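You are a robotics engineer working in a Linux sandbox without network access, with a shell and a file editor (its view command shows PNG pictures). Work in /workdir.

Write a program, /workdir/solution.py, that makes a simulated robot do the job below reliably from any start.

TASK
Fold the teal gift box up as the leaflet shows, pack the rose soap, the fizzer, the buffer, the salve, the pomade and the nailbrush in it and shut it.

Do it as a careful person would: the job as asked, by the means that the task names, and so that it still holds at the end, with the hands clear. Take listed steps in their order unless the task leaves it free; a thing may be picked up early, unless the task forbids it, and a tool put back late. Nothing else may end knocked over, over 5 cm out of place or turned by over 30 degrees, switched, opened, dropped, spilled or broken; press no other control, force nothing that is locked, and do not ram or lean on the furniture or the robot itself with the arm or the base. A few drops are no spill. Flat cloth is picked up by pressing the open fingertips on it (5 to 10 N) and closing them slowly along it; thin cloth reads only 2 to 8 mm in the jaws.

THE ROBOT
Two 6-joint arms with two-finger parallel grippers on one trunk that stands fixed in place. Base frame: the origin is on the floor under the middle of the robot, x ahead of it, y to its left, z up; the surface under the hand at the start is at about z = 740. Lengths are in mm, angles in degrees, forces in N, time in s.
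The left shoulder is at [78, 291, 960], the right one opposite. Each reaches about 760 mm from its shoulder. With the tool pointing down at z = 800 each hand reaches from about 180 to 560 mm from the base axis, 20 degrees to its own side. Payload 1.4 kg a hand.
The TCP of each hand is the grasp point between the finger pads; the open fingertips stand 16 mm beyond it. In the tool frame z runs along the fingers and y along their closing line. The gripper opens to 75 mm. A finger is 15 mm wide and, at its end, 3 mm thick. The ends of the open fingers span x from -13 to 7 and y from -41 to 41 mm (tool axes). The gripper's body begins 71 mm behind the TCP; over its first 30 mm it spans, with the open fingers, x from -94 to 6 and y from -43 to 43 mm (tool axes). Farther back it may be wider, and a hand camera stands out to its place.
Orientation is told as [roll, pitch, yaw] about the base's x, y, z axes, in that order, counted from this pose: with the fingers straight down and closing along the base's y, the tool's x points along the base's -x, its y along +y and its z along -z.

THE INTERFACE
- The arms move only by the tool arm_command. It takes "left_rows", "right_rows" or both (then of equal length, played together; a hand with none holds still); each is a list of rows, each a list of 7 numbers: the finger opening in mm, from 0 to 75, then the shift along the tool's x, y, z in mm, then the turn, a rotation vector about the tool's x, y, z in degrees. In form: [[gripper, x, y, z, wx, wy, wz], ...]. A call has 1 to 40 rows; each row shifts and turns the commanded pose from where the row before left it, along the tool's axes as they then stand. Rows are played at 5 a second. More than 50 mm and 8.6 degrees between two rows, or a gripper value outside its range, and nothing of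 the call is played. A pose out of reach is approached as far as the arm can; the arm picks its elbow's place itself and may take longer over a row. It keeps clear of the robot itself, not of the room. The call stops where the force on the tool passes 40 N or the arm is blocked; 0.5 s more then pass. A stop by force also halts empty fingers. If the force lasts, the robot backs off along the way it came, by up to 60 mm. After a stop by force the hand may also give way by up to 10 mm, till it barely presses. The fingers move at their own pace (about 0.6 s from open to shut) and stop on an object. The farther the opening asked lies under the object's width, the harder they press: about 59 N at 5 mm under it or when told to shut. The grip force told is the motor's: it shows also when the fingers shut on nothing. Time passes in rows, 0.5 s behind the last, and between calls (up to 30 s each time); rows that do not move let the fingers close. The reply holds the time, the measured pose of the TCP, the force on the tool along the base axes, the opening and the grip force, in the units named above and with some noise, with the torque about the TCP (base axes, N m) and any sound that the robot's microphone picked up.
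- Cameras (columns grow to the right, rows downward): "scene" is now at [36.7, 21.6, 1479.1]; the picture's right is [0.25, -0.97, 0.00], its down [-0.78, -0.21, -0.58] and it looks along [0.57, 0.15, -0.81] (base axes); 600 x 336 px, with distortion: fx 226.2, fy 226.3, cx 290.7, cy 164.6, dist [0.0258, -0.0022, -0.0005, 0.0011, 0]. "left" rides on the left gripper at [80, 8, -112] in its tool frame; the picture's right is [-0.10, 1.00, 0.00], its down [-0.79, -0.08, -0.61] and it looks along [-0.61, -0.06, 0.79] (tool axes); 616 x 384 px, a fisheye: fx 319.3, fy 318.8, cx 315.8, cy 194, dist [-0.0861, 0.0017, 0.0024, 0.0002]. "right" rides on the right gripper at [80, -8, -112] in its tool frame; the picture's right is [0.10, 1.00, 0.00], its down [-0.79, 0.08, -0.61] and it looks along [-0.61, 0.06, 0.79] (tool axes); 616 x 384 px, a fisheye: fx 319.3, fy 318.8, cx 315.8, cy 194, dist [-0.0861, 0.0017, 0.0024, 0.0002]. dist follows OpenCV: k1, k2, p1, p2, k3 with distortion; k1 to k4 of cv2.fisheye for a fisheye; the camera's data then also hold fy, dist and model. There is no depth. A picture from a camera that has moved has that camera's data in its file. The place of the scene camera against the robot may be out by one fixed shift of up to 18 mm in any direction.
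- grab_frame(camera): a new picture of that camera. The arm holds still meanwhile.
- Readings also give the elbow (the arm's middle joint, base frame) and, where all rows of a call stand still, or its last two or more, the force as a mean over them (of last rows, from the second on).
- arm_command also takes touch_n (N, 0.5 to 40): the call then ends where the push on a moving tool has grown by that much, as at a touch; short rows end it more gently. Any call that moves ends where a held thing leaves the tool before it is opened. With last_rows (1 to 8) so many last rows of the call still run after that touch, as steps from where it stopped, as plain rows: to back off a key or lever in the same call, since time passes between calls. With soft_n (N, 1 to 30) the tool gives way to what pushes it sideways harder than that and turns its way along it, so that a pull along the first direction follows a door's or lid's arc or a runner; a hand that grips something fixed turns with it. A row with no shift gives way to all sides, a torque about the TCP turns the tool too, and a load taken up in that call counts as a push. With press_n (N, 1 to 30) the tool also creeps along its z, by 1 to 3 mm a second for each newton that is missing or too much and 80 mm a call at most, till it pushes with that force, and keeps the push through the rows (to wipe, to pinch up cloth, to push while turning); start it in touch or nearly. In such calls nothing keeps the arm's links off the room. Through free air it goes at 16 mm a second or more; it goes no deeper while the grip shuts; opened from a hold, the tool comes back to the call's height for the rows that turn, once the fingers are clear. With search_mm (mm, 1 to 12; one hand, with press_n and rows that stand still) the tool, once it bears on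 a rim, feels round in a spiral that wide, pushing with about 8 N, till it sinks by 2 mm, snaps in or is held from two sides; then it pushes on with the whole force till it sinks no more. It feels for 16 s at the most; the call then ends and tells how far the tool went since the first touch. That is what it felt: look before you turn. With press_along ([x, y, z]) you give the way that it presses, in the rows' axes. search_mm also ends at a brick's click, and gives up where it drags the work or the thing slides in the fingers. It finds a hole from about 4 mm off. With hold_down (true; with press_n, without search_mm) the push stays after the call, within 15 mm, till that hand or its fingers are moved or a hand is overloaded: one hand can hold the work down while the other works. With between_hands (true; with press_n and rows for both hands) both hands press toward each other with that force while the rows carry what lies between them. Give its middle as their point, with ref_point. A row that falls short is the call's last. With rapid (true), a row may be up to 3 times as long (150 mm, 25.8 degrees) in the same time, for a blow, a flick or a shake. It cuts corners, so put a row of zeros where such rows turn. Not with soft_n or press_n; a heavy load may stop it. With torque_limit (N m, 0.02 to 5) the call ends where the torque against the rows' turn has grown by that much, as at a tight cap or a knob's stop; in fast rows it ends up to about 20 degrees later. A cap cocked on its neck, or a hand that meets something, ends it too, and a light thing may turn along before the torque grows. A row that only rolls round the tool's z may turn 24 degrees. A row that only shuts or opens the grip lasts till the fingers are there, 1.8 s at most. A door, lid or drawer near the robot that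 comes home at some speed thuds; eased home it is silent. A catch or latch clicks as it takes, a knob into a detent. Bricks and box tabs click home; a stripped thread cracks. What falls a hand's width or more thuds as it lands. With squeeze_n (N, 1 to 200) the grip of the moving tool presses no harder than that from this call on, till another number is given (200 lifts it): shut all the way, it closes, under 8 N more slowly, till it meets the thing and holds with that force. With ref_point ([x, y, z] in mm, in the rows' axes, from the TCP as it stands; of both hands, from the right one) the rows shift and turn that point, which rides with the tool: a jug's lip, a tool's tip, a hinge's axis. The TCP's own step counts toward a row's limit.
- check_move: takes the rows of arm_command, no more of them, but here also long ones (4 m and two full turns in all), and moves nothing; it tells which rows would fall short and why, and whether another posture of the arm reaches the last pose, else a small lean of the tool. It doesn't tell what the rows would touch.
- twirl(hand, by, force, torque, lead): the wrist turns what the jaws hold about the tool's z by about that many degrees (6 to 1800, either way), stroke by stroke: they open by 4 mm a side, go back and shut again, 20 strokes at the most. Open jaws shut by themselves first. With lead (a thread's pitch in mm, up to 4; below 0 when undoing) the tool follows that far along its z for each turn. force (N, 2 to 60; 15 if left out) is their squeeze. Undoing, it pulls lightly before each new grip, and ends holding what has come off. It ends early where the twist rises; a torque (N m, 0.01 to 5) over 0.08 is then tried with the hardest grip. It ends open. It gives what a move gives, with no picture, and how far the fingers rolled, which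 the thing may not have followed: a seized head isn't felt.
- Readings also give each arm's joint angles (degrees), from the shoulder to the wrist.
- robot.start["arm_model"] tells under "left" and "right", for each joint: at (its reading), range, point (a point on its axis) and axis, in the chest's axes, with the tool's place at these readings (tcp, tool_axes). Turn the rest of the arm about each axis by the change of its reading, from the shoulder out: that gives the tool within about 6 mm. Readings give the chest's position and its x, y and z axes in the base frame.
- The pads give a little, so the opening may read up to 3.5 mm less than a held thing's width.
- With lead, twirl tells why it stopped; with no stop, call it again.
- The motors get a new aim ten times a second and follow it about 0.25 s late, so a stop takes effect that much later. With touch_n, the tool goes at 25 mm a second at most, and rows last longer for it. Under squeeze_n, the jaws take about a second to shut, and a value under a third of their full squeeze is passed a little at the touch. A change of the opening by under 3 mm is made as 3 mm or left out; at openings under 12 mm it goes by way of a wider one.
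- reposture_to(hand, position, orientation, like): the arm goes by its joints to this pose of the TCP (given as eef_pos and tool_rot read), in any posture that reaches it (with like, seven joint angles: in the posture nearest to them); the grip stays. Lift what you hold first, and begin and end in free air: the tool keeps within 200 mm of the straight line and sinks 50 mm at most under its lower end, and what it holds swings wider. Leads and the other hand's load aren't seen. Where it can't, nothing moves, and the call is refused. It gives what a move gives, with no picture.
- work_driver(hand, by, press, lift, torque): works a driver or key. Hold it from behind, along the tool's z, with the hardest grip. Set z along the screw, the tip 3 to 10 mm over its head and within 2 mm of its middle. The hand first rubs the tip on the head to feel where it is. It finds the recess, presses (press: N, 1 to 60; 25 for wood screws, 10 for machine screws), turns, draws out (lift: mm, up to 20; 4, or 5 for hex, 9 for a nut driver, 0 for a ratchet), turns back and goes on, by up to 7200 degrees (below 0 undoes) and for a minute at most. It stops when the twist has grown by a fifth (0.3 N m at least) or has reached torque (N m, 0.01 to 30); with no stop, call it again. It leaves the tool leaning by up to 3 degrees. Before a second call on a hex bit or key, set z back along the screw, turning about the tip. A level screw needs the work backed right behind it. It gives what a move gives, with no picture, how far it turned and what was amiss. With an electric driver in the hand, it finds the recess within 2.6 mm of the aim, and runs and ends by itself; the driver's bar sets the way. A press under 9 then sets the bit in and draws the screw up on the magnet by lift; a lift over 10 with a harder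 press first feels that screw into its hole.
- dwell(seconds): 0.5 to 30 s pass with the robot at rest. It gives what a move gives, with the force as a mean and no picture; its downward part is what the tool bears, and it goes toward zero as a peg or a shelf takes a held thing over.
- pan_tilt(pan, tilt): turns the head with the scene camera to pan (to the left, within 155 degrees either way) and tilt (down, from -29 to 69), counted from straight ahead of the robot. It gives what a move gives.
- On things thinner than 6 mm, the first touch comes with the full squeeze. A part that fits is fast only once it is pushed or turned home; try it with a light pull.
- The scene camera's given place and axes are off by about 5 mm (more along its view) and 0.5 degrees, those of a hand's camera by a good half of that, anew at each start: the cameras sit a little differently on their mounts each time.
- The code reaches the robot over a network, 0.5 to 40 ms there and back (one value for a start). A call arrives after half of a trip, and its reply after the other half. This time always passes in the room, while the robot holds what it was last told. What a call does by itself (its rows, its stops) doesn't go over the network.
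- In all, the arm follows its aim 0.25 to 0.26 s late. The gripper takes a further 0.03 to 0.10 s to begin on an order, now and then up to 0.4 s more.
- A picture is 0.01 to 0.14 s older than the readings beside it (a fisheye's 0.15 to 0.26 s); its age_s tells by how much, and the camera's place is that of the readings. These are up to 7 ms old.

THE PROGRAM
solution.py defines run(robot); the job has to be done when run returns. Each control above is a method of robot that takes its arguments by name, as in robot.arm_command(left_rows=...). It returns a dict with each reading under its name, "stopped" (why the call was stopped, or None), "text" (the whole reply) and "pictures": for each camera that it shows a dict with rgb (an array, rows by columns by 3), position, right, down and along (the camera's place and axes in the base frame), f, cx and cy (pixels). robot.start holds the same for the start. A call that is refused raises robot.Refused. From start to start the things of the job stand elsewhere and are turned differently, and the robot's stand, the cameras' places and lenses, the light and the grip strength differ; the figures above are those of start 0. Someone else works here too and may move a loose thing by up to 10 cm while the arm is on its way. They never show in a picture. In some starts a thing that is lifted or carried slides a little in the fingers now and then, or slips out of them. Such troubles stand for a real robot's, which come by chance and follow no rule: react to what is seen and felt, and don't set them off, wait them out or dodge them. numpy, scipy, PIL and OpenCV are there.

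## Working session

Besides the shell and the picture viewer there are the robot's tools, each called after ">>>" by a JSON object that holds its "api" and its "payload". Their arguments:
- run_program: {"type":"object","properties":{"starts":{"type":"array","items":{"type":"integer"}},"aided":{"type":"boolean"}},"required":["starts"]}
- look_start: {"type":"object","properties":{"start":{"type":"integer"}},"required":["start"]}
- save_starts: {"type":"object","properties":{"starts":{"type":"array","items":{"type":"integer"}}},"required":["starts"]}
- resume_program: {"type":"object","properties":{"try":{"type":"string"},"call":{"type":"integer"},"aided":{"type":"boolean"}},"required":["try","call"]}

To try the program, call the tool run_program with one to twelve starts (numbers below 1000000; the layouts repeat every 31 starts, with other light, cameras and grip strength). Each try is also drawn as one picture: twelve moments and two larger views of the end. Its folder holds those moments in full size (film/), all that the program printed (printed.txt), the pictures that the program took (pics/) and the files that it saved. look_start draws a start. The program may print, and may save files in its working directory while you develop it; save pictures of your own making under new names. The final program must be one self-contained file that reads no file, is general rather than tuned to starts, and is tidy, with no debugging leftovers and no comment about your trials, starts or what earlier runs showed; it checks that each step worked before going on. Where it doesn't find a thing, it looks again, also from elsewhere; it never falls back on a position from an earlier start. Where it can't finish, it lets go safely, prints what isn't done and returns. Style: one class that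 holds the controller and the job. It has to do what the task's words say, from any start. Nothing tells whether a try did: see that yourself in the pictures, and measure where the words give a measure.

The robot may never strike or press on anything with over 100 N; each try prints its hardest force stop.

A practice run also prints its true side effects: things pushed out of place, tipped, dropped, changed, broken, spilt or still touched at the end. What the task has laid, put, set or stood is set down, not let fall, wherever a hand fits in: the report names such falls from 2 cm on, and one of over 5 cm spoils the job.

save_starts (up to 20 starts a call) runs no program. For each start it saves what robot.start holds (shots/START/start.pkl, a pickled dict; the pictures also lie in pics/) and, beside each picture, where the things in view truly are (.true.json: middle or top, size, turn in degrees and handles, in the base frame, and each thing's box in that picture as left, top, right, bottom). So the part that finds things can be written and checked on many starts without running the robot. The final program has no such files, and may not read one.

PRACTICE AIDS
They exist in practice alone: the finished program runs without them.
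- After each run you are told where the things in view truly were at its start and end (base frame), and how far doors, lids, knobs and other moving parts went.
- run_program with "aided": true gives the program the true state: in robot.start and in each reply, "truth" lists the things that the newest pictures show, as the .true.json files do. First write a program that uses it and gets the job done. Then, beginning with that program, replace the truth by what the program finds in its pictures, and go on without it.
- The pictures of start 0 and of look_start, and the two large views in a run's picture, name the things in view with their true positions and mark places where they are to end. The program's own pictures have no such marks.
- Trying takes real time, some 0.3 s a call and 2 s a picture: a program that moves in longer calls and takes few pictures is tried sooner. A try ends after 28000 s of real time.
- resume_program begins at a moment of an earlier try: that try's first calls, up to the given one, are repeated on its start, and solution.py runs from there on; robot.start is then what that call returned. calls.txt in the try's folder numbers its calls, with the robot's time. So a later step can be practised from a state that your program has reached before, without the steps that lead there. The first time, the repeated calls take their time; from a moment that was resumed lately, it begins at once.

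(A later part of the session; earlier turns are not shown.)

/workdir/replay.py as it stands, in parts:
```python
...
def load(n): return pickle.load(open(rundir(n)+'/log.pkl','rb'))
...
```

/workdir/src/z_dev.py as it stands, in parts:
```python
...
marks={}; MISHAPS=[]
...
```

```bash
cd /workdir && cat src/f_items.py; cat build.py; cat tc.py; cat e1.py
```

```text
    # ------------------------------------------------------------------- items

    def others(self, item):
        return [other for other in self.items if other is not item]

    def find_items(self):
        """With both arms out of the way, find the table and the items that are not packed yet."""
        self.park(*SIDE)
        missing = [item for item in self.items if not item.packed]
        for pan, tilt in ((0, 54), (28, 54), (-28, 54), (0, 42), (0, 68)):
            self.reading = self.robot.pan_tilt(pan=pan, tilt=tilt)
            view = self.snap("scene")
            table = survey(view)
            self.table = self.table or table
            matches = [
                (np.linalg.norm((look - item.look) / LOOK_SPREAD), spot, item)
                for (spot, look), item in product(zip(table.spots, table.looks), missing)
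            ]
            for unlikeness, spot, item in sorted(matches, key=lambda match: match[0]):
                placed = [other for other in self.items if other not in missing]
                free = all(item_distance(other, spot) > 8 for other in placed)
                if item in missing and free and unlikeness < 6:
                    score, spot, yaw = fit_item(view, item, spot, placed)
                    if score > 0.25:
                        item.spot, item.yaw = spot, yaw
                        missing.remove(item)
            if not missing:
                return
        raise RuntimeError(f"the {missing[0].name} cannot be found")

    def inspect(self, hand, item):
        """Measure an item's place from a hand's camera."""
        self.feel_command(hand)
        score, spot, yaw = fit_item(self.snap(hand), item, item.spot, self.others(item))
        if score < 0.3:
            raise RuntimeError(f"the {item.name} is not where it was")
        item.spot, item.yaw = spot, yaw

    def clearance(self, hand, q, opening, item):
        """How far a hand is from the box, the other items, the leaflet, the deck and the table."""
        spheres = arm_spheres(hand, q, self.arms[hand].cal, opening)[:-12]
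        centres, (x, y, z, radius) = spheres[:, :3], spheres.T
        ahead, beside = self.table.stand.T[..., None]
        stand = np.hypot(np.maximum(ahead + 0.3 * (z - TABLE) - x, 0), beside - y)
        gaps = [item_distance(other, centres) for other in self.others(item)]
        gaps = [np.maximum(gap, z - TABLE - 22) for gap in gaps]
        gaps.append(card_distance(panel_frames(self.box, self.angles), centres))
        gaps.append(stand.min(0, initial=1e3) - 10)
        gaps.append(np.maximum(x - DECK_X, z - DECK_Z - 10))
        gaps.append(np.where(radius > 15, z - TABLE - 12, np.inf))
        return (np.min(gaps, 0) - radius).min()

    def posture(self, hand, item, p, R, opening):
        """A pose of the finger pads, the place above it, and how much room the arm has there."""
        above = p + 62 * EZ - 20 * R[:, 2] * [1, 1, 0]
        low, high = (self.solve(hand, at, R, PAD) for at in (p + 6 * EZ, above))
        room = min(joint_margin(low) - 4, joint_margin(high) - 4, 20)
        if room > 0:
            room = min(room, 2 * self.clearance(hand, low, opening, item) + 4)
        return SimpleNamespace(p=p, R=R, above=above, q=high, opening=opening, room=room)

    def grasp(self, hand, item, spot, yaw, pitch, opening):
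        """The best hold on an item at a spot, with the tool pitched about its closing line."""
        postures = []
        for heading in range(0, 360, 30) if yaw is None else (yaw, yaw + 180):
            side = turn(heading * EZ) @ EX
            R = tool_axes(-EZ * cos(pitch) - side * sin(pitch), side)
            posture = self.posture(hand, item, np.array([*spot, TABLE + 11]), R, opening)
            posture.heading = heading
            posture.merit = posture.room + 2 * side[:2] @ unit(SHOULDER[hand][:2] - spot)
            postures.append(posture)
        return max(postures, key=lambda posture: (posture.room > 0, posture.merit))

    def plan_carry(self, hand, item, spot, yaw):
        """How a hand best takes an item to a spot, at any yaw if none is given; None if it can't."""
        plans = []
        for across, pitch in product((0,) if item.round else (0, 90), range(-34, 39, 6)):
            span = item.length if across else item.width
            heading = None if item.round else item.yaw + across
            take = self.grasp(hand, item, item.spot, heading, pitch, min(span + 24, 75))
            if take.room > 0:
                heading = None if yaw is None else yaw + across
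                give = self.grasp(hand, item, spot, heading, pitch, span + 8)
                merit = min(take.merit, give.merit) - 0.15 * abs(pitch - 8) - 0.3 * span
                if give.room > 0:
                    plans.append((merit, SimpleNamespace(take=take, give=give, across=across, span=span)))
        return max(plans, key=lambda entry: entry[0], default=(0, None))[1]

    def go_above(self, hand, posture, opening=None):
        self.add_swing(hand, posture.q, 45.0, opening)
        self.play()

    def touch_down(self, hand, p, R):
        """Lower the finger pads to a point, where the fingers or their load should come to rest."""
        self.move(hand, p + 24 * EZ, R, PAD, step=10.0)
        self.settle(hand, 2.0)
        self.add_line(hand, p + 6 * EZ, step=5.0)
        self.move(hand, p - 4 * EZ, push=-2 * EZ, step=2.5)
        height = self.pose(hand, PAD)[0][2] - p[2]
        self.move(hand, p + (height + 1) * EZ, push=0 * EZ)
        return height

    def take(self, hand, item, plan):
        self.grip(hand, plan.take.opening)
        if self.touch_down(hand, plan.take.p, plan.take.R) > 10:
            raise RuntimeError(f"the fingers do not get round the {item.name}")
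        self.move(hand, self.pose(hand, PAD, self.arms[hand].goal)[0] + 3 * EZ)
        self.grip(hand, 0.0, GENTLE)
        self.wait()
        self.check_hold(hand, item, plan)
        self.move(hand, plan.take.above, step=8.0)
        self.check_hold(hand, item, plan)

    def check_hold(self, hand, item, plan):
        if abs(self.opening(hand) + 1 - plan.span) > 6:
            raise RuntimeError(f"the {item.name} is not held")

    def give(self, hand, item, plan, p, R):
        self.check_hold(hand, item, plan)
        self.touch_down(hand, p, R)
        self.grip(hand, plan.give.opening)
        self.move(hand, p + plan.give.above - plan.give.p, step=8.0)
        item.spot, item.yaw = p[:2], plan.give.heading - plan.across
        self.grip(hand, 75.0)
        self.inspect(hand, item)

    def fetch(self, hand, item, spot, yaw=None):
        """Pick an item up so that it can be put down at a spot.  Gives the plan, if there is one."""
        plan = self.plan_carry(hand, item, spot, yaw)
        for _ in range(4):
            if plan is None:
                return None
            self.go_above(hand, plan.take, 75.0)
            self.inspect(hand, item)
            before, plan = plan.take, self.plan_carry(hand, item, spot, yaw)
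            if plan and np.linalg.norm(place(frame(before.R, before.p) - frame(plan.take.R, plan.take.p), [20, 0, -20])) < 10:
                break
        self.go_above(hand, plan.take)
        self.take(hand, item, plan)
        return plan

    def rake(self, hand, item):
        """Draw an item that is too far to grasp nearer, with a fingertip pressed on it."""
        out = unit([*(item.spot - SHOULDER[hand][:2]), 0.0])

        def plan():
            postures = []
            for pitch, way, beyond in product(range(30, 70, 4), (1, -1), (-4, 2, 8)):
                R = tool_axes(out * sin(pitch) - EZ * cos(pitch), way * np.cross(EZ, out))
                p = [*item.spot, TABLE + 22] + beyond * out - R @ (TIP - PAD)
                posture = self.posture(hand, item, p, R, 0.0)
                postures.append(((posture.room > 0, posture.room + 2 * beyond), posture))
            best = max(postures, key=lambda entry: entry[0])[1]
            if best.room <= 0:
                raise RuntimeError(f"the {item.name} is out of reach")
            return best

        self.go_above(hand, plan(), 0.0)
        self.inspect(hand, item)
        posture = plan()
        p = posture.p + self.touch_down(hand, posture.p, posture.R) * EZ
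        self.add_line(hand, push=-4 * EZ)
        self.move(hand, p - 70 * out, push=-4 * EZ - 2 * out, step=5.0)
        self.lift(hand, 85)
        item.spot = item.spot - 55 * out[:2]

    def hands_for(self, item):
        return sorted(SIDE, key=lambda hand: np.linalg.norm(item.spot - SHOULDER[hand][:2]))

    def swept(self, points):
        """How far points are outside the area that the blank passes over between its stations."""
        poses = [self.box] + [self.station(name) for name in ("far wall", "near wall", "ears")]
        area = cv2.convexHull(np.float32([place(T, EDGES.points)[:, :2] for T in poses]).reshape(-1, 2))
        return -np.array([cv2.pointPolygonTest(area, tuple(point), True) for point in points])

    def set_aside(self, item):
        """Move an item to a free spot beside the blank's way that is within easy reach."""
        hand = self.hands_for(item)[0]
        spots = self.table.room
        reach = np.linalg.norm(spots - SHOULDER[hand][:2], axis=1)
        spots = spots[(reach < 475) & (spots[:, 0] > 325)]
        spots = spots[self.swept(spots) > item.length / 2 + 28]
        free = np.min([item_distance(other, spots) for other in self.others(item)], 0)
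        merit = np.minimum(free - item.length / 2, 32) - 0.05 * abs(spots[:, 1]) + 0.01 * spots[:, 0]
        for spot in spots[np.argsort(-merit)[:15:5]]:
            plan = self.fetch(hand, item, spot)
            if plan:
                self.go_above(hand, plan.give)
                return self.give(hand, item, plan, plan.give.p, plan.give.R)
        self.rake(hand, item)

    def in_the_way(self, item):
        reach = np.linalg.norm(item.spot - SHOULDER[self.hands_for(item)[0]][:2])
        return self.swept([item.spot])[0] < item.length / 2 + 16 or reach > 488 or item.spot[0] < 312

    def clear_table(self):
        """Set aside the items that lie where the blank must slide, or too far or near to pack."""
        for _ in range(14):
            self.find_items()
            waiting = [item for item in self.items if self.in_the_way(item)]
            if not waiting:
                return
            self.set_aside(min(waiting, key=lambda item: item.spot[0]))
        raise RuntimeError("the table cannot be cleared")

    def pack_item(self, item):
        slot = self.station("packing")[:3, :3] @ [*item.slot, CARD + 11]
        yaw = 90 + np.degrees(np.arctan2(self.box[1, 0], self.box[0, 0]))
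        hand = self.hands_for(item)[0]
        self.park(OTHER[hand])
        plan = self.fetch(hand, item, place(self.box, slot)[:2], yaw)
        if plan is None:
            raise RuntimeError(f"the {item.name} cannot be brought to the box")
        before = self.box[:3, :3]
        self.go_above(hand, plan.give)
        self.check_hold(hand, item, plan)
        self.look(hand)
        box = self.arms[hand].box
        self.give(hand, item, plan, place(box, slot), self.box[:3, :3] @ before.T @ plan.give.R)
        corners = item.spot + item_outline(item, item.yaw) - box[:2, 3]
        item.packed = (abs(corners @ box[:2, :2]) < [88, 72]).all()
        if not item.packed:
            raise RuntimeError(f"the {item.name} does not lie on the box's floor")

    def pack(self):
        self.slide_tray("packing")
        self.find_items()
        for item in sorted(self.items, key=lambda item: (self.hands_for(item), -item.slot[0])):
            if not item.packed:
                self.pack_item(item)
        self.park(*SIDE)

"""build.py [rundir:mark|-] [steps,comma] [extra.py]  -> dev solution.py"""
import sys,glob,pickle,os
a=sys.argv[1:]+[None]*3
src=''.join(open(f).read() for f in sorted(glob.glob('src/[a-x]*.py')))+open('src/z_dev.py').read()
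st=None
if a[0] and a[0]!='-':
    d,m=a[0].split(':'); d=glob.glob(f'runs/{d}*')[0]; st=pickle.load(open(d+'/marks.pkl','rb'))[m]; print('resume',os.path.basename(d),'call',pickle.loads(st)['n'])
src+=f"\nRETRY={bool(os.environ.get('RETRY'))}\nSTEPS={a[1].split(',') if a[1] and a[1]!='-' else None}\n"+(open(a[2]).read() if a[2] else '')+f"\nSTATE={st!r}\n"
open('solution.py','w').write(src)
"""tc.py run:mark hand from to names: tip in box frame, force reading, opening and truth per call"""
exec(open('/workdir/replay.py').read()); np.set_printoptions(precision=0)
d=state(sys.argv[1]); h=sys.argv[2]; lo,hi=map(int,sys.argv[3:5]); names=sys.argv[5].split(','); B=np.linalg.inv(d.arms[h].box if d.arms[h].box is not None else d.box)
for n,k,a,o in d.robot.log:
    if lo<=n<=hi and k!='grab_frame':
        d.reading=o; p,R=d.pose(h); z=B[:3,:3]@R[:,2]
        T={t['name'].replace('teal gift box ','').replace('teal gift ',''):t for t in o.get('truth',[])}
        row=[(T[m]['now'] if 'now' in T[m] else '%g,%g,%g/%g/%g'%(*T[m]['centre'],T[m].get('yaw'),T[m].get('tilt'))) if m in T else '-' for m in names]
        print(n,''.join(x[0]+str(len(v)) for x,v in a.items() if 'rows' in x),place(B,p).round(),np.degrees(np.arctan2(z[:2],-z[2])).round(),'F',(B[:3,:3]@o[h+'_force']).round(),'g%.0f/%s f%.0f'%(o[h+'_opening'],'%.0f'%a[h+'_rows'][-1][0] if h+'_rows' in a else '',o[h+'_finger_force']),*row)
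QUIET=1.5
```

```bash
cd /workdir && ls runs | tr '\n' ' ' && cat replay.py && python3 tc.py 076_start31:519 right 500 535 "front wall,wall top,inner wall,left side,right side,left front ear,right front ear,box" 2>&1 | tail -40
```

```text
003_start31 004_start31 005_start0 005_start11 005_start13 005_start31 005_start4 006_start31 007_start31 008_start31 009_start31 010_start31 011_start31 012_start31 013_start31 014_start31 015_start31 016_start31 017_start31 018_start31 019_start31 020_start31 021_start31 022_start31 023_start31 024_start31 025_start31 026_start31 027_start31 028_start31 029_start31 030_start31 031_start31 032_start31 033_start31 034_start31 035_start31 036_start31 037_start31 038_start31 039_start31 040_start31 041_start31 042_start31 043_start31 044_start31 045_start31 046_start31 047_start31 048_start31 049_start31 050_start31 051_start31 052_start31 053_start31 054_start1 054_start10 054_start17 054_start4 055_start31 056_start31 057_start31 058_start31 059_start31 060_start31 061_start31 062_start31 063_start31 064_start31 065_start31 066_start31 067_start31 068_start31 069_start31 070_start31 071_start23 071_start25 071_start27 071_start30 071_start5 071_start9 072_start13 072_start25 072_start31 072_start9 073_start25 074_start25 075_start31 075_start5 075_start9 076_start31 076_start5 076_start9 """offline helpers on the real source: load(run) -> (start, log); Replay robot gives logged replies in order"""
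import glob,pickle,sys
exec(''.join(open(f).read() for f in sorted(glob.glob('/workdir/src/[a-z]*.py'))))
STATE=None;STEPS=None;RETRY=False
def rundir(n): return sorted(glob.glob(f"/workdir/runs/{n}*"))[0]
def load(n): return pickle.load(open(rundir(n)+'/log.pkl','rb'))
def mark(n,m): return pickle.loads(pickle.load(open(rundir(n)+'/marks.pkl','rb'))[m])
class Replay:
    mock=True
    class Refused(Exception): pass
    def __init__(s,n,at=0):
        s.start,s.log=load(n); s.i=0; s.seek(at)
    def seek(s,at): s.i=next((i for i,l in enumerate(s.log) if l[0]>at),0)
    def __getattr__(s,k):
        def f(**a):
            j=next(i for i in range(s.i,len(s.log)) if s.log[i][1]=='grab_frame')
            if k=='grab_frame': s.i=j+1; return s.log[j][3]
            return s.log[j-1][3]
        return f
def view_at(d,r,call):
    r.seek(call-1); cam=r.log[r.i][2]['camera']; d.robot=r; return d.snap(cam)
def draw(view,box,angles,reach=3,sc=1.5):
    im=cv2.resize(np.uint8(view.rgb[...,::-1]),None,fx=sc,fy=sc,interpolation=cv2.INTER_CUBIC)
    P,A,O,F=outline(view,panel_frames(box,angles))
    if len(P):
        px,found=find_edges(view,P,A,F,reach)
        for a,b,f,fr in zip(project(view,P),px,found,F):
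            cv2.circle(im,tuple(np.int32(np.round((a+.5)*sc-.5))),1,((0,255,0) if fr else (255,255,0)) if f and np.linalg.norm(a-b)<1.5 else ((0,0,255) if fr else (255,0,255)),-1)
    return im[::-1,::-1].copy() if view.camera!='scene' else im
def tile(ims,cols,out='/workdir/v/a.png'):
    H=max(i.shape[0] for i in ims);W=max(i.shape[1] for i in ims); o=np.zeros((-(-len(ims)//cols)*H,cols*W,3),np.uint8)
    for k,i in enumerate(ims): o[k//cols*H:k//cols*H+i.shape[0],k%cols*W:k%cols*W+i.shape[1]]=i
    cv2.imwrite(out,o)
def state(spec):
    n,m=spec.split(':'); r=Replay(n); d=BoxPacker(r); st=mark(n,m); st.pop('n'); restore(d,st); return d
def gap_between(a,b): return (np.linalg.norm(a[:,None,:3]-b[:,:3],axis=2)-a[:,3:]-b[:,3]).min()
Traceback (most recent call last):
  File "/workdir/tc.py", line 3, in <module>
    d=state(sys.argv[1]); h=sys.argv[2]; lo,hi=map(int,sys.argv[3:5]); names=sys.argv[5].split(','); B=np.linalg.inv(d.arms[h].box if d.arms[h].box is not None else d.box)
  File "<string>", line 35, in state
  File "<string>", line 7, in mark
KeyError: '519'
```

```bash
cd /workdir && python3 -c "
import pickle
for r in ['076_start31','076_start5','058_start31','055_start31']:
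    print(r,list(pickle.load(open('runs/'+r+'/marks.pkl','rb')).keys())[-22:])
"; ls runs/076_start31 runs/076_start31/film; python3 tc.py 076_start31:front right 500 535 "front wall,wall top,inner wall,left side,right side,left front ear,right front ear,box" 2>&1 | tail -40
```

```text
076_start31 ['446', '455', 'inner', '464', '469', '483', '496', 'front', '502', '508', '540', '545', '549', '556', '561', '565', '572', '577', '581', '588', '593', '597']
076_start5 ['484', '492', 'inner', '501', '506', '518', '530', 'front', '534', '538', '570', '575', '579', '608', '613', '617', '646', '651', '655', '685', '690', '694']
058_start31 ['exp', 'top', 'end']
055_start31 ['exp', 'pressed', 'end']
runs/076_start31:
calls.txt
film
film.png
log.pkl
marks.pkl
pics
printed.txt
solution.py

runs/076_start31/film:
00_0s.png
01_52s.png
02_104s.png
03_217s.png
04_306s.png
05_429s.png
06_567s.png
07_643s.png
08_737s.png
09_968s.png
10_1122s.png
11_1274s.png
501 r33 [-103. -509.  250.] [ 9. -6.] F [ 1.  0. -1.] g75/75 f0 - - 56.9 - - - - 373,-1,742/-1/0
502 l34 [-103. -509.  250.] [ 9. -6.] F [ 2. -1. -2.] g75/ f0 -0.0 - - 72.8 76.4 81.0 77.4 373,-1,742/-1/0
503 l1 [-103. -509.  250.] [ 9. -6.] F [ 1.  1. -2.] g75/ f0 -0.0 - - 72.8 76.4 81.0 77.4 373,-1,742/-1/0
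504 l1 [-103. -509.  250.] [ 9. -6.] F [ 1.  0. -2.] g75/ f0 -0.0 - - 72.8 76.4 81.0 77.4 373,-1,742/-1/0
505  [-103. -509.  250.] [ 9. -6.] F [ 1.  0. -1.] g75/ f0 -0.0 - - 72.8 76.4 81.0 77.4 373,-1,742/-1/0
507 l28 [-103. -509.  250.] [ 9. -6.] F [ 1.  0. -2.] g75/ f0 0.0 - - 72.8 76.4 81.0 77.4 373,-1,741/-1/0
508 r24 [   0. -144.   80.] [-1. 40.] F [-3. -1.  0.] g75/75 f0 0.0 1.1 56.9 72.8 - - 77.4 373,-1,741/-1/0
509  [   0. -144.   80.] [-1. 40.] F [-1. -1.  2.] g75/ f0 0.0 1.1 56.9 72.8 - - 77.4 373,-1,741/-1/0
511 r7 [   0. -118.   28.] [-1. 40.] F [ 3. -1.  0.] g75/75 f0 0.0 1.1 56.9 72.8 - 81.0 77.4 373,-1,741/-1/0
512 r5 [   0. -118.   26.] [-1. 40.] F [-2. -3.  9.] g75/75 f0 0.0 1.1 56.9 72.8 - 81.0 77.4 373,-1,741/-1/0
513 r6 [   4. -105.   27.] [-0. 39.] F [-3. -8.  6.] g75/75 f0 2.6 1.0 56.9 72.8 - 81.0 77.4 373,-1,741/-1/0
514 r17 [  2. -77.  65.] [-0. 39.] F [ 4. -4. -2.] g75/75 f0 55.1 1.0 56.9 72.8 - 81.0 78.1 373,-1,741/-1/0
515 r12 [   1. -114.   35.] [-1. 50.] F [-1.  1.  1.] g75/75 f0 24.3 1.0 56.9 72.8 - 81.0 77.7 373,-1,741/-1/0
516 r22 [ -3. -52.  60.] [-2. 42.] F [-1. -7. -2.] g75/75 f0 90.1 0.8 55.0 71.6 - 94.3 92.9 373,-1,741/-1/0
517 r2 [ -2. -51.  63.] [-2. 42.] F [ 2. -4. -4.] g75/75 f0 92.1 0.6 54.2 71.6 - 97.3 96.3 373,-1,741/-1/0
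518 r1 [ -1. -50.  64.] [-2. 42.] F [-1. -6. -4.] g75/75 f0 92.4 0.6 54.2 71.7 - 97.7 97.4 373,-1,741/-1/0
519 r1 [ -1. -50.  64.] [-1. 42.] F [-1. -6. -3.] g75/75 f0 93.0 0.6 54.2 71.7 - 98.7 99.6 373,-1,741/-1/0
520 r1 [ -0. -50.  65.] [-1. 42.] F [-1. -7. -3.] g75/75 f0 93.4 0.6 54.2 71.7 - 100.2 101.2 373,-1,741/-1/0
521 r19 [ 15. -54.  70.] [ 2. 47.] F [ 3. -6. -2.] g48/48 f2 99.9 0.6 54.2 67.4 - - 131.3 373,-1,741/-1/0
522 r30 [ 14. -62.  61.] [2. 2.] F [-2. -4. 16.] g55/55 f0 96.8 7.0 69.5 72.6 - 118.9 115.6 373,-1,741/-1/0
523 r2 [ 15. -61.  60.] [2. 2.] F [-1. -4. 19.] g55/55 f0 96.8 7.5 70.5 73.3 - 119.7 116.4 373,-1,741/-1/0
524 r2 [ 15. -61.  59.] [2. 2.] F [ 1. -0. 25.] g55/55 f0 96.7 8.4 71.1 74.0 - 120.6 117.2 373,-1,741/-1/0
525 r2 [ 14. -62.  58.] [2. 2.] F [ 0. -3. 26.] g55/55 f0 96.5 9.4 71.6 74.7 - 121.3 118.0 373,-1,741/-1/0
526 r2 [ 13. -63.  56.] [2. 2.] F [ 2. -2. 27.] g55/55 f0 96.3 11.0 71.7 75.5 - 122.1 118.8 373,-1,741/-1/0
527 r2 [ 12. -63.  51.] [2. 2.] F [ 1. -4. 28.] g55/55 f0 96.1 11.7 72.4 76.3 - 122.7 119.4 373,-1,741/-1/0
528 r2 [ 11. -64.  50.] [2. 2.] F [ 2. -4. 30.] g55/55 f0 95.9 12.3 73.2 77.1 - 123.2 119.9 373,-1,741/-1/0
529 r2 [ 11. -64.  49.] [2. 1.] F [ 1. -4. 33.] g55/55 f0 95.6 13.2 73.8 77.9 - 123.7 120.5 373,-1,741/-1/0
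530 r2 [ 11. -64.  48.] [2. 1.] F [-1. -4. 36.] g55/55 f0 95.4 13.5 74.7 78.6 - 124.0 120.8 373,-1,741/-1/0
531 r2 [ 11. -63.  55.] [1. 3.] F [2. 1. 3.] g55/55 f0 93.5 7.5 81.9 78.2 - 120.7 109.4 370,0,741/-1/0
532 r1 [ 12. -63.  56.] [1. 3.] F [2. 1. 4.] g55/55 f0 93.4 7.5 82.1 78.2 - 120.6 108.5 370,0,741/-1/0
533 r4 [ 12. -68.  76.] [1. 1.] F [ 1. -1. -2.] g55/55 f0 57.8 1.0 59.2 73.1 - - 79.5 370,0,741/-1/0
534 l1 [ 12. -69.  76.] [1. 1.] F [-1. -0. -1.] g55/ f0 57.8 1.0 59.2 73.1 - - 79.5 370,0,742/-1/0
535 l7 [ 12. -69.  76.] [1. 1.] F [-0.  0. -1.] g55/ f0 57.8 1.0 59.1 - - 81.3 79.5 370,0,742/-1/0
```

```bash
cd /workdir && python3 tc.py 055_start31:exp right 0 9999 "front wall,wall top,inner wall,left side,right side,left front ear,right front ear,box" 2>&1 | tail -50; python3 tc.py 076_start5:front left 543 562 "front wall,wall top,inner wall,left side,right side,left front ear,right front ear,box"
```

```text
565 r9 [ -0. -63.  71.] [-0. 58.] F [ 1. -4.  1.] g75/75 f0 90.8 1.1 56.7 75.0 - 92.5 91.7 368,-3,741/-8/0
566 r3 [ -2. -67.  64.] [-0. 59.] F [-2. -3.  4.] g58/55 f1 91.9 1.0 56.6 74.9 - 96.2 98.2 368,-3,741/-8/0
567 r7 [ -1. -64.  60.] [-1. 45.] F [ 2. -6. -2.] g49/48 f2 93.1 1.0 56.6 74.9 - 101.2 104.7 368,-3,741/-8/0
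568 r7 [ -1. -67.  52.] [-0. 33.] F [-1. -2.  1.] g46/47 f1 90.8 3.1 72.3 75.5 - 95.6 91.9 368,-3,741/-8/0
569  [ -1. -68.  51.] [-0. 33.] F [-1. -1.  2.] g46/ f0 89.4 3.5 75.6 75.9 - 94.0 89.5 368,-3,741/-8/0
570 r7 [ -1. -68.  48.] [-0. 23.] F [-4. -3.  6.] g47/46 f1 91.5 4.2 82.0 77.3 - 97.2 95.6 368,-3,741/-8/0
571  [ -1. -69.  47.] [-0. 23.] F [-2. -1.  6.] g47/ f1 90.4 4.6 86.0 78.0 - 95.8 90.6 368,-3,741/-8/0
572 r8 [ -1. -72.  47.] [-0. 11.] F [-3. -3. 11.] g50/50 f1 90.8 6.2 89.9 79.5 - 96.4 91.2 368,-3,741/-8/0
573  [ -1. -72.  45.] [-0. 11.] F [-1. -2.  9.] g50/ f2 90.7 6.2 93.5 80.4 - 95.8 90.9 368,-3,741/-8/0
574 r8 [ -0. -78.  42.] [-0. -1.] F [-2. -1. 10.] g60/60 f0 90.6 10.0 102.1 82.8 - 94.1 90.9 368,-3,741/-8/0
575  [ -0. -79.  39.] [-0. -1.] F [-2. -1. 10.] g60/ f0 90.6 11.5 107.4 82.8 - 91.0 90.8 368,-3,741/-8/0
576 r4 [  1. -81.  32.] [ 1. -2.] F [-0.  2. 14.] g60/60 f1 90.6 16.4 110.8 83.2 - 91.0 90.9 368,-3,741/-8/0
577  [  2. -80.  24.] [ 1. -1.] F [-0.  1. 11.] g60/ f1 90.6 21.4 112.9 84.1 - 91.0 91.0 368,-3,741/-8/0
578 r4 [  3. -82.   3.] [ 2. -3.] F [-1.  2.  9.] g60/60 f1 89.5 15.6 117.8 84.5 - 89.5 89.5 368,-3,741/-8/0
579  [  3. -82.   3.] [ 2. -3.] F [-2.  2. 11.] g60/ f1 89.5 15.6 117.8 84.6 - 89.5 89.5 368,-3,741/-8/0
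580 r3 [  3. -82.   3.] [ 2. -3.] F [ 2.  6. 16.] g60/60 f1 89.5 15.6 117.8 84.6 - 89.5 89.5 368,-3,741/-8/0
581  [  3. -82.   3.] [ 2. -3.] F [ 2.  5. 15.] g60/ f1 89.5 15.6 117.9 84.6 - 89.5 89.5 368,-3,741/-8/0
582  [  3. -82.   3.] [ 2. -3.] F [ 1.  5. 15.] g60/ f2 89.5 15.6 117.9 84.6 - 89.5 89.5 368,-3,741/-8/0
543 l6 [   2. -104.   28.] [ 0. 40.] F [ 0. -8.  6.] g75/75 f0 4.3 0.5 55.6 - 75.5 77.1 77.0 374,20,741/-179/0
544 l17 [  1. -78.  66.] [-0. 39.] F [ 1. -4. -2.] g75/75 f0 54.8 0.5 55.6 - 75.1 77.9 77.4 374,20,741/-179/0
545 l12 [  -2. -116.   34.] [-1. 50.] F [-3.  1.  3.] g75/75 f0 24.4 0.5 55.6 - 75.1 77.1 77.2 374,20,741/-179/0
546 l22 [ -3. -51.  61.] [-1. 42.] F [-2. -6. -2.] g75/75 f0 91.2 0.5 53.4 - 72.3 94.4 95.0 374,20,741/-179/0
547 l1 [ -3. -51.  61.] [-1. 42.] F [-2. -5. -5.] g75/75 f0 91.3 0.5 53.4 - 72.3 94.6 95.2 374,19,741/-179/0
548 l1 [ -1. -51.  65.] [-1. 42.] F [-1. -7. -3.] g75/75 f0 92.7 0.5 53.1 - 72.4 98.3 98.0 374,19,741/-179/0
549 l1 [  2. -49.  69.] [ 0. 42.] F [-4. -7. -2.] g75/75 f0 94.5 0.5 53.1 - 72.4 105.3 104.7 374,19,741/-179/0
550 l2 [  2. -49.  69.] [ 0. 42.] F [ 1. -7. -0.] g75/75 f0 94.6 0.5 53.1 - 72.4 105.5 104.8 374,19,741/-179/0
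551 l19 [  8. -58.  63.] [ 2. 46.] F [-2. -6. -2.] g48/48 f2 96.6 0.5 53.1 - 70.5 113.9 113.3 374,19,741/-179/0
552 l30 [  8. -65.  62.] [1. 2.] F [-1. -4. 17.] g55/55 f0 96.4 6.8 69.5 - 73.8 114.2 114.4 374,19,741/-179/0
553 l2 [  8. -65.  61.] [1. 1.] F [ 2. -3. 20.] g54/55 f0 96.3 7.2 70.9 - 74.4 114.9 115.2 374,19,741/-179/0
554 l2 [  8. -65.  59.] [1. 1.] F [ 3. -1. 25.] g55/55 f0 96.2 8.0 71.8 - 75.1 115.7 115.9 374,19,741/-179/0
555 l2 [  7. -66.  57.] [1. 1.] F [ 0. -3. 25.] g54/55 f0 96.0 9.1 72.4 - 75.8 116.3 116.5 374,19,741/-179/0
556 l2 [  6. -66.  56.] [1. 1.] F [ 2. -2. 28.] g54/55 f0 95.8 10.0 73.2 - 76.5 116.8 117.1 374,19,741/-179/0
557 l2 [  4. -67.  51.] [1. 1.] F [ 2. -1. 30.] g54/55 f0 95.6 10.4 74.4 - 77.1 117.2 117.5 374,19,741/-179/0
558 l2 [  4. -67.  50.] [1. 1.] F [ 0. -2. 31.] g54/55 f0 95.4 10.9 75.4 - 77.8 117.5 117.8 374,19,741/-179/0
559 l2 [  4. -68.  49.] [1. 1.] F [ 1. -3. 34.] g54/55 f0 95.1 11.4 76.3 - 78.4 117.7 118.1 374,19,741/-179/0
560 l2 [  4. -68.  48.] [1. 1.] F [-0. -3. 37.] g54/55 f0 94.9 12.3 76.6 - 79.0 118.0 118.4 374,19,741/-179/0
561 l2 [  4. -67.  57.] [0. 2.] F [1. 0. 4.] g55/55 f0 92.7 7.8 82.5 - 79.4 113.6 104.1 372,18,741/-179/0
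562 l1 [  5. -67.  57.] [0. 2.] F [ 1. -2.  5.] g55/55 f0 92.6 7.8 82.7 - 79.3 113.5 103.3 372,18,741/-179/0
```

```bash
cd /workdir && cat > mx.py <<'E'
"""mx.py run name[,name]: history of a crease's true angle (call:value at turning points)"""
import sys,pickle,glob
for run in sys.argv[1].split(','):
  for d in sorted(glob.glob(f'/workdir/runs/{run}*')):
    st,log=pickle.load(open(d+'/log.pkl','rb'))
    for name in sys.argv[2].split(','):
        v=[(n,t['now']) for n,k,a,o in log for t in o.get('truth',[]) if t['name']=='teal gift box '+name]
        if not v: continue
        out=[v[0]]; way=0
        for n,x in v[1:]:
            dlt=x-out[-1][1]
            if dlt*way>0: out[-1]=(n,x)
            elif abs(dlt)>6: out.append((n,x)); way=1 if dlt>0 else -1
        print(d[14:],name,' '.join('%d:%.0f'%o for o in out[:int(sys.argv[3]) if len(sys.argv)>3 else 99]))
E
python3 mx.py 076,054,051,052,053 "left side,right side" 12; for r in 052 053; do sed -n '/^STEPS=/,/^STATE=/p' runs/${r}_start31/solution.py | cut -c1-200 | head -40; done
```

```text
076_start31 left side 9:0 303:44 304:16 312:26 313:18 343:70 344:34 355:103 356:52 370:137 413:72 417:83
076_start31 right side 9:0 208:61 209:28 220:92 221:46 234:130 236:71 250:138 388:76 406:86 409:75 482:92
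076_start5 left side 9:0 249:47 250:20 279:81 280:40 293:127 295:71 308:137 377:76 444:82 468:76 478:83
076_start5 right side 9:0 363:48 364:19 376:79 377:37 391:126 392:68 406:137 407:71 455:88 458:75 488:86
076_start9 left side 9:0 422:44 423:16 434:60 435:26 449:95 450:52 464:132 469:70 477:134 498:74 530:84
076_start9 right side 10:0 318:60 319:26 331:89 332:45 347:126 349:68 368:130 498:72 517:80 541:72 553:81
054_start1 left side 1:0
054_start1 right side 9:0 127:60 128:27 139:91 140:44 153:128 155:69 170:139 171:116
054_start10 left side 9:0 285:53 286:22 298:106 299:53 311:131 316:74
054_start10 right side 9:0 159:46 169:13 174:71 182:32 190:120 191:62 207:132 212:76 228:134 314:78
054_start17 left side 9:0
054_start17 right side 9:0 143:60 144:28 155:92 156:44 169:128 171:70 186:141 187:121
054_start4 left side 9:0 278:46 279:18 292:82 293:38 307:124
054_start4 right side 10:0 157:59 158:26 170:94 171:45 185:124 187:68 199:130 205:72 220:138 280:74
051_start31 left side 306:80 412:139 457:81 461:88 465:76 496:84
051_start31 right side 306:74 334:137 335:122 336:136 337:127 339:135 340:81 350:135 351:128 356:144 486:78 532:85
052_start31 left side 306:80 414:138 463:80 464:88 566:75 582:81
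052_start31 right side 306:74 335:129 346:78 358:146 453:83
053_start31 left side 565:75
STEPS=['fold_side_walls', 'fold_ears', 'crease_inner_wall', 'fold_front']

STATE=b'\x80\x04\x95\xfd\x19\x00\x00\x00\x00\x00\x00}\x94(\x8c\x07reading\x94}\x94(\x8c\x07stopped\x94N\x8c\x04text\x94X\xf2\x02\x00\x00time: 593.8\nleft_eef_pos: [259.2, 500.2, 1009.0]\nleft_tool_rot
STEPS=['roll_in']

STATE=b'\x80\x04\x95[\x1d\x00\x00\x00\x00\x00\x00}\x94(\x8c\x07reading\x94}\x94(\x8c\x07stopped\x94N\x8c\x04text\x94X\x11\x03\x00\x00time: 1183.7\nleft_eef_pos: [356.7, 38.8, 758.0]\nleft_tool_rot: [-
```

```bash
cd /workdir && grep -n "def fold_side_wall" -A42 runs/052_start31/solution.py | head -90; python3 tc.py 076_start31:near_wall right 357 376 "left side,left front ear,left back ear,box"
```

```text
1061:    def fold_side_walls(self):
1062-        for name, x in (("far wall", 375), ("near wall", 410)):
1063-            self.slide_blank(x, -40)
1064-            self.fold(self.front_hand, name, 89, 160)
1065-        self.park(self.front_hand)
1066-
1067-    def fold_wings(self):
1068-        self.slide_blank(400, -105)
1069-        for name in ("far wing", "near wing"):
1070-            self.fold(self.lid_hand, name, 93, 170)
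1071-        self.fold(self.lid_hand, "flap", 100, 172)
1072-        self.park(self.lid_hand)
1073-
1074-    def ear_pose(self, name, angle, height=0.0):
1075-        """The fingers stand astride an ear, which is turned to an angle."""
1076-        panel = PANELS[name]
1077-        wall = (self.angles[panel.parent] + 86) / 2
1078-        T = panel_frames(np.eye(4), {**self.angles, name: angle, panel.parent: wall})[name]
1079-        way = np.sign(panel.crease[0])
1080-        side = way * (panel.outward * cos(max(angle, 20)) - way * EX * sin(max(angle, 20)))
1081-        top = place(T, [144 * way, *panel.crease[1:]] + 38 * panel.outward)
1082-        return top + height * EZ, -EZ, side, 19 * EZ - 6 * side
1083-
1084-    def fold_ear(self, hand, name):
1085-        """Turn an ear in between the nearly shut fingers, which spares the wall that bears it."""
1086-        pose = partial(self.ear_pose, name)
1087-        self.hover(hand, *pose(30, 40), opening=60.0)
1088-        self.look(hand, name)
1089-        for goal in (147, 152, 156):
1090-            angle = max(self.angles[name], 0.0)
1091-            if angle > 62:
1092-                return
1093-            self.add_reach(hand, *pose(angle, 25), opening=70.0)
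1094-            self.reach(hand, *pose(angle), step=8.0)
1095-            self.settle(hand, 5.0)
1096-            self.grip(hand, 5.0)
1097-            for now in np.linspace(angle, goal, 16):
1098-                self.add_reach(hand, *pose(now))
1099-            self.play()
1100-            for now in np.linspace(goal, 75, 8):
1101-                self.add_reach(hand, *pose(now), opening=5.0 if now > 115 else 18.0)
1102-            self.reach(hand, *pose(75, 45), opening=50.0, step=8.0)
1103-            self.angles[name] = 72.0
357  [-68.   3.  68.] [-0. -0.] F [ 3.  2. -1.] g75/ f0 52.1 0.0 0.0 402,-35,742/0/0
359 r9 [-79. -34.   9.] [ 1. -0.] F [-0. -1.  3.] g75/75 f0 52.1 0.0 0.0 402,-35,742/0/0
360 r13 [-83. -36.   4.] [ 1. -0.] F [-1.  1. 26.] g75/75 f0 52.1 0.0 0.0 402,-35,741/0/0
361 r1 [-76. -35.   5.] [ 1. -1.] F [-1. -0. 23.] g60/57 f1 55.1 0.0 0.0 402,-34,741/0/0
362 r3 [-68. -34.   6.] [-3. -1.] F [-3.  1. 25.] g45/44 f0 77.9 0.0 0.0 401,-34,741/0/0
363 r3 [-67. -33.   9.] [-8. -1.] F [-5. -1. 23.] g44/44 f0 83.1 0.0 0.0 401,-34,741/0/0
364 r4 [-66. -33.  11.] [-14.   1.] F [-4. -1. 22.] g44/43 f0 88.6 0.0 0.0 401,-34,741/0/0
365 r4 [-63. -33.  13.] [-21.   5.] F [-4. -2. 22.] g41/42 f0 98.1 0.0 0.0 402,-34,741/0/0
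366 r4 [-60. -33.  16.] [-28.   8.] F [-5. -2. 22.] g41/40 f0 103.6 0.0 0.0 402,-34,741/0/0
367 r4 [-57. -33.  16.] [-34.  13.] F [-7. -2. 24.] g37/38 f0 112.2 0.0 0.0 402,-34,741/0/0
368 r2 [-51. -33.  13.] [-37.  16.] F [-1. -1. 20.] g23/23 f0 132.8 0.0 0.0 402,-34,741/0/0
369 r2 [-50. -33.  12.] [-38.  16.] F [-6. -3. 22.] g21/22 f5 136.5 -3.7 -3.7 402,-34,741/0/0
370 r1 [-50. -33.  12.] [-38.  16.] F [-4. -1. 21.] g20/22 f4 136.6 -4.3 -4.2 402,-34,741/0/0
371 r20 [-71. -34.  68.] [-0.  0.] F [3. 3. 0.] g75/75 f0 72.7 -0.8 -0.9 402,-34,742/0/0
372  [-71. -34.  68.] [-0.  0.] F [ 4.  2. -1.] g75/ f0 72.7 -0.8 -0.9 402,-34,742/0/0
374 l40r40 [-100. -464.  251.] [ 9. -6.] F [ 1.  0. -1.] g75/75 f0 - -0.8 - 402,-34,742/0/0
375 r3 [-116. -477.  260.] [ 9. -7.] F [-1.  2. -4.] g75/75 f0 - -0.8 - 402,-34,742/0/0
376  [-116. -477.  260.] [ 9. -7.] F [ 0.  2. -2.] g75/ f0 - -0.8 - 402,-34,742/0/0
```

```bash
cd /workdir && python3 - <<'E'
import pickle
st,log=pickle.load(open('runs/052_start31/log.pkl','rb'))
for n,k,a,o in log:
    if k=='arm_command' and (346<=n<=368 or 404<=n<=440):
        T={t['name'][14:]:t.get('now') for t in o.get('truth',[])}
        b=[t for t in o.get('truth',[]) if t['name']=='teal gift box']
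        print(n,a.get('squeeze_n'),'g%.0f/%s f%.0f'%(o['right_opening'],'%.0f'%a['right_rows'][-1][0] if 'right_rows' in a else '',o['right_finger_force']),o['right_tool_rot'],[T.get(x) for x in ('left side','right side','left front ear','right front ear')],b[0]['centre'] if b else '')
E
```

```text
346 13.0 g58/58 f1 [5.3, 1.3, 91.6] [80.2, 78.2, None, -0.6] [364.0, -30.0, 741.0]
347 13.0 g58/57 f0 [0.4, 1.3, 91.7] [80.2, 81.9, None, -0.6] [364.0, -30.0, 741.0]
348 13.0 g55/56 f0 [-4.1, 1.5, 91.6] [80.2, 89.7, None, -0.6] [364.0, -30.0, 741.0]
349 13.0 g55/54 f0 [-10.2, 2.0, 91.6] [80.2, 95.2, None, -0.6] [364.0, -30.0, 741.0]
350 13.0 g52/51 f0 [-16.7, 2.2, 91.6] [80.2, 103.9, None, -0.6] [364.0, -30.0, 741.0]
351 13.0 g48/47 f0 [-24.0, 2.5, 91.6] [80.2, 112.4, None, -0.6] [364.0, -30.0, 741.0]
352 13.0 g44/43 f0 [-31.0, 3.0, 91.4] [80.2, 120.0, None, -0.6] [364.0, -30.0, 741.0]
353 13.0 g37/38 f0 [-37.4, 3.4, 91.4] [80.2, 130.1, None, -0.6] [364.0, -30.0, 741.0]
354 13.0 g34/35 f0 [-42.1, 4.6, 91.0] [80.2, 135.3, None, -1.8] [364.0, -30.0, 741.0]
355 13.0 g34/35 f0 [-42.1, 4.6, 91.1] [80.2, 135.3, None, -2.0] [364.0, -30.0, 741.0]
356 None g35/34 f4 [-18.1, 2.1, 92.1] [80.2, 140.0, None, -7.0] [360.0, -29.0, 741.0]
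357 None g36/34 f8 [-17.3, 2.8, 91.6] [80.2, 146.2, None, -19.8] [360.0, -29.0, 741.0]
358 None g35/34 f3 [-19.9, 3.0, 91.4] [80.2, 146.4, None, -24.4] [360.0, -29.0, 741.0]
359 None g75/75 f0 [2.7, 1.6, 91.8] [80.1, 85.2, None, -8.6] [368.0, -28.0, 742.0]
362 None g75/75 f0 [0.2, -7.8, -45.0] [None, None, 0.6, None] [368.0, -28.0, 742.0]
366 None g0/0 f45 [0.7, 2.9, 36.7] [80.1, 85.2, 0.6, -8.6] [368.0, -28.0, 742.0]
367 None g0/ f45 [0.7, 3.0, 36.7] [80.1, 85.2, 0.6, -8.6] [368.0, -28.0, 742.0]
404 None g69/68 f0 [1.0, 2.4, 92.8] [80.0, 84.9, 0.6, None] [404.0, -33.0, 742.0]
405 None g69/68 f0 [1.5, 2.5, 92.9] [80.0, 84.9, 0.6, None] [404.0, -33.0, 741.0]
406 13.0 g60/51 f0 [1.3, 3.2, 92.7] [80.0, 84.9, 0.6, None] [404.0, -33.0, 741.0]
407 13.0 g48/45 f1 [5.2, 2.9, 92.9] [91.4, 84.9, 0.6, None] [403.0, -33.0, 741.0]
408 13.0 g45/44 f4 [10.5, 2.4, 92.9] [104.7, 84.9, 0.6, None] [403.0, -33.0, 741.0]
409 13.0 g42/43 f2 [16.6, 0.1, 92.5] [116.2, 84.9, 0.6, None] [403.0, -33.0, 741.0]
410 13.0 g39/40 f0 [23.2, -3.4, 90.6] [123.2, 84.9, 0.6, None] [403.0, -33.0, 741.0]
411 13.0 g36/36 f0 [30.3, -6.3, 88.2] [128.9, 84.9, 0.3, None] [403.0, -33.0, 741.0]
412 13.0 g32/32 f0 [36.3, -8.7, 85.6] [134.3, 84.9, -0.7, None] [403.0, -33.0, 741.0]
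413 13.0 g32/32 f0 [36.3, -8.8, 85.6] [134.2, 84.9, -0.7, None] [403.0, -33.0, 741.0]
414 None g34/32 f4 [19.8, -3.0, 91.2] [137.6, 84.9, -3.7, None] [404.0, -33.0, 741.0]
415 None g33/32 f1 [16.5, -2.3, 92.3] [135.6, 84.7, -3.3, None] [428.0, -24.0, 741.0]
416 None g33/32 f4 [17.2, -2.3, 92.4] [134.4, 84.7, -1.4, None] [428.0, -24.0, 741.0]
417 None g75/75 f0 [2.3, 2.0, 92.3] [80.5, 84.6, -1.3, None] [421.0, -26.0, 741.0]
420 None g75/75 f0 [-0.7, -7.6, -41.2] [None, None, -1.3, None] [421.0, -26.0, 741.0]
421 None g75/75 f0 [-0.6, -8.1, -44.9] [None, None, None, None] [421.0, -26.0, 741.0]
422 None g75/75 f0 [-0.7, -8.1, -44.9] [None, None, None, None] [421.0, -26.0, 741.0]
426 None g0/0 f45 [0.5, -0.8, 38.2] [80.5, 84.6, -1.3, -8.4] [421.0, -26.0, 741.0]
427 None g0/ f46 [0.5, -0.8, 38.2] [80.5, 84.6, -1.3, -8.4] [421.0, -26.0, 741.0]
430 None g0/0 f45 [0.5, -1.0, 37.9] [80.5, 84.6, -1.3, None] [421.0, -26.0, 741.0]
433 None g0/ f45 [0.5, -1.0, 37.9] [80.5, 84.6, None, None] [421.0, -26.0, 741.0]
434 None g0/0 f46 [0.5, -0.7, 38.0] [80.5, 84.6, None, None] [421.0, -26.0, 741.0]
435 None g0/0 f46 [0.7, -1.3, 37.7] [80.4, 84.6, None, None] [371.0, -1.0, 741.0]
436 None g0/0 f45 [-0.2, -0.7, 37.7] [80.4, 84.6, None, None] [371.0, -1.0, 742.0]
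437 None g0/0 f45 [-0.2, -0.5, 37.6] [80.4, None, None, None] [371.0, -1.0, 742.0]
438 None g0/ f45 [-0.2, -0.5, 37.6] [80.4, 84.6, -1.3, None] [371.0, -1.0, 742.0]
439 None g0/0 f45 [-0.1, -7.9, -44.9] [None, None, None, None] [371.0, -1.0, 742.0]
```

```bash
cd /workdir && python3 - <<'E'
import pickle,numpy as np
np.set_printoptions(precision=1,suppress=True)
st,log=pickle.load(open('runs/076_start9/log.pkl','rb'))
for n,k,a,o in log:
    if k!='grab_frame' and (618<=n<=628):
        T={t['name'][14:]:t.get('now') for t in o.get('truth',[])}
        b=[t for t in o.get('truth',[]) if t['name']=='teal gift box']
        print(n,o['time'],a.get('squeeze_n'),'g%.0f/%s f%.0f'%(o['right_opening'],'%.0f'%a['right_rows'][-1][0] if 'right_rows' in a else '',o['right_finger_force']),o['right_eef_pos'],o['right_tool_rot'],o['right_joint angles'],o['right_force'],[T.get(x) for x in ('inner wall','front wall')],b[0]['centre'] if b else '')
        if n==626: print(np.array(a['right_rows'])); print([l for l in o['text'].split('\n') if not l.startswith(('left_','right_','chest','head'))])
E
```

```text
619 1271.8 None g60/61 f0 [404.4, -174.3, 760.6] [5.1, 2.2, 1.9] [15.9, 45.3, 0.0, 94.2, 41.4, 84.6, 14.0] [-1.5, 1.9, 1.8] [0.2, 0.0] [407.0, -8.0, 742.0]
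620 1272.5 None g60/61 f0 [406.1, -172.1, 762.0] [5.7, 2.0, 1.8] [15.9, 45.2, 0.0, 93.9, 41.4, 84.0, 14.1] [-0.4, -0.4, -1.3] [0.2, 0.0] [407.0, -8.0, 742.0]
621 1275.7 None g59/61 f0 [408.2, -174.0, 755.5] [3.7, 1.1, 1.4] [16.4, 45.9, 0.0, 94.2, 40.1, 86.2, 15.1] [2.0, 4.4, 23.7] [0.2, 0.0] [407.0, -8.0, 742.0]
622 1276.6 24.0 g50/26 f21 [408.0, -172.0, 755.4] [3.6, 1.3, 1.5] [16.7, 46.1, 0.0, 93.9, 40.4, 86.2, 15.2] [-2.6, -0.6, 22.4] [0.2, -0.0] [407.0, -11.0, 742.0]
623 1277.6 None g50/ f21 [408.1, -172.2, 755.4] [3.6, 1.3, 1.5] [16.6, 46.0, 0.0, 93.9, 40.4, 86.1, 15.2] [-1.4, -0.2, 23.3] [0.2, -0.0] [407.0, -11.0, 742.0]
624 1278.8 15.0 g50/26 f16 [407.8, -170.6, 757.4] [-0.6, 1.7, 1.5] [18.5, 47.0, 0.0, 91.5, 43.3, 90.1, 17.0] [-1.7, -1.8, 21.8] [4.3, -0.1] [407.0, -11.0, 742.0]
625 1280.5 15.0 g50/26 f15 [406.7, -165.4, 763.0] [-13.2, -0.6, 2.0] [24.1, 48.6, 0.0, 87.6, 48.3, 102.4, 22.7] [-2.0, -2.7, 21.3] [11.6, -0.1] [407.0, -11.0, 742.0]
626 1281.3 15.0 g47/26 f0 [378.4, -169.1, 767.0] [-14.6, 6.1, 2.9] [24.9, 49.0, 0.0, 87.9, 54.2, 101.2, 22.4] [-0.3, 0.1, 2.1] [0.7, -1.1] [296.0, -8.0, 742.0]
[[26.   1.1  3.  -1.2  1.3 -0.8 -0.1]
 [26.   1.1  3.  -1.   1.3 -0.8 -0.1]
 [26.   1.   3.  -0.9  1.3 -0.8 -0. ]
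 [26.   0.9  3.1 -0.8  1.3 -0.8 -0. ]
 [26.   0.9  3.1 -0.7  1.3 -0.8  0. ]
 [26.   0.9  3.2 -0.6  1.3 -0.8  0. ]
 [26.   0.8  3.2 -0.5  1.3 -0.8  0.1]]
['time: 1281.3', "right joints allow a turn about the tool's z of: [90.0, -140.0]", 'stops so far: 1, the hardest at 70 N', 'stopped in row 2 (right hand): the force on the tool passed its limit at 70 N (the readings are from after the stop); the commanded pose is now the measured one']
627 1283.2 None g26/26 f0 [380.1, -168.7, 765.6] [-14.3, 5.7, 2.8] [24.9, 49.0, 0.0, 88.1, 53.5, 101.1, 22.4] [-2.2, -0.9, 0.6] [0.4, -0.7] [297.0, -9.0, 741.0]
628 1285.0 None g26/26 f0 [378.7, -157.5, 808.1] [-14.3, 6.3, 2.5] [26.2, 45.7, 0.0, 83.6, 62.3, 100.5, 24.0] [-0.5, -0.7, -1.3] [0.2, -0.4] [288.0, -14.0, 710.0]
```

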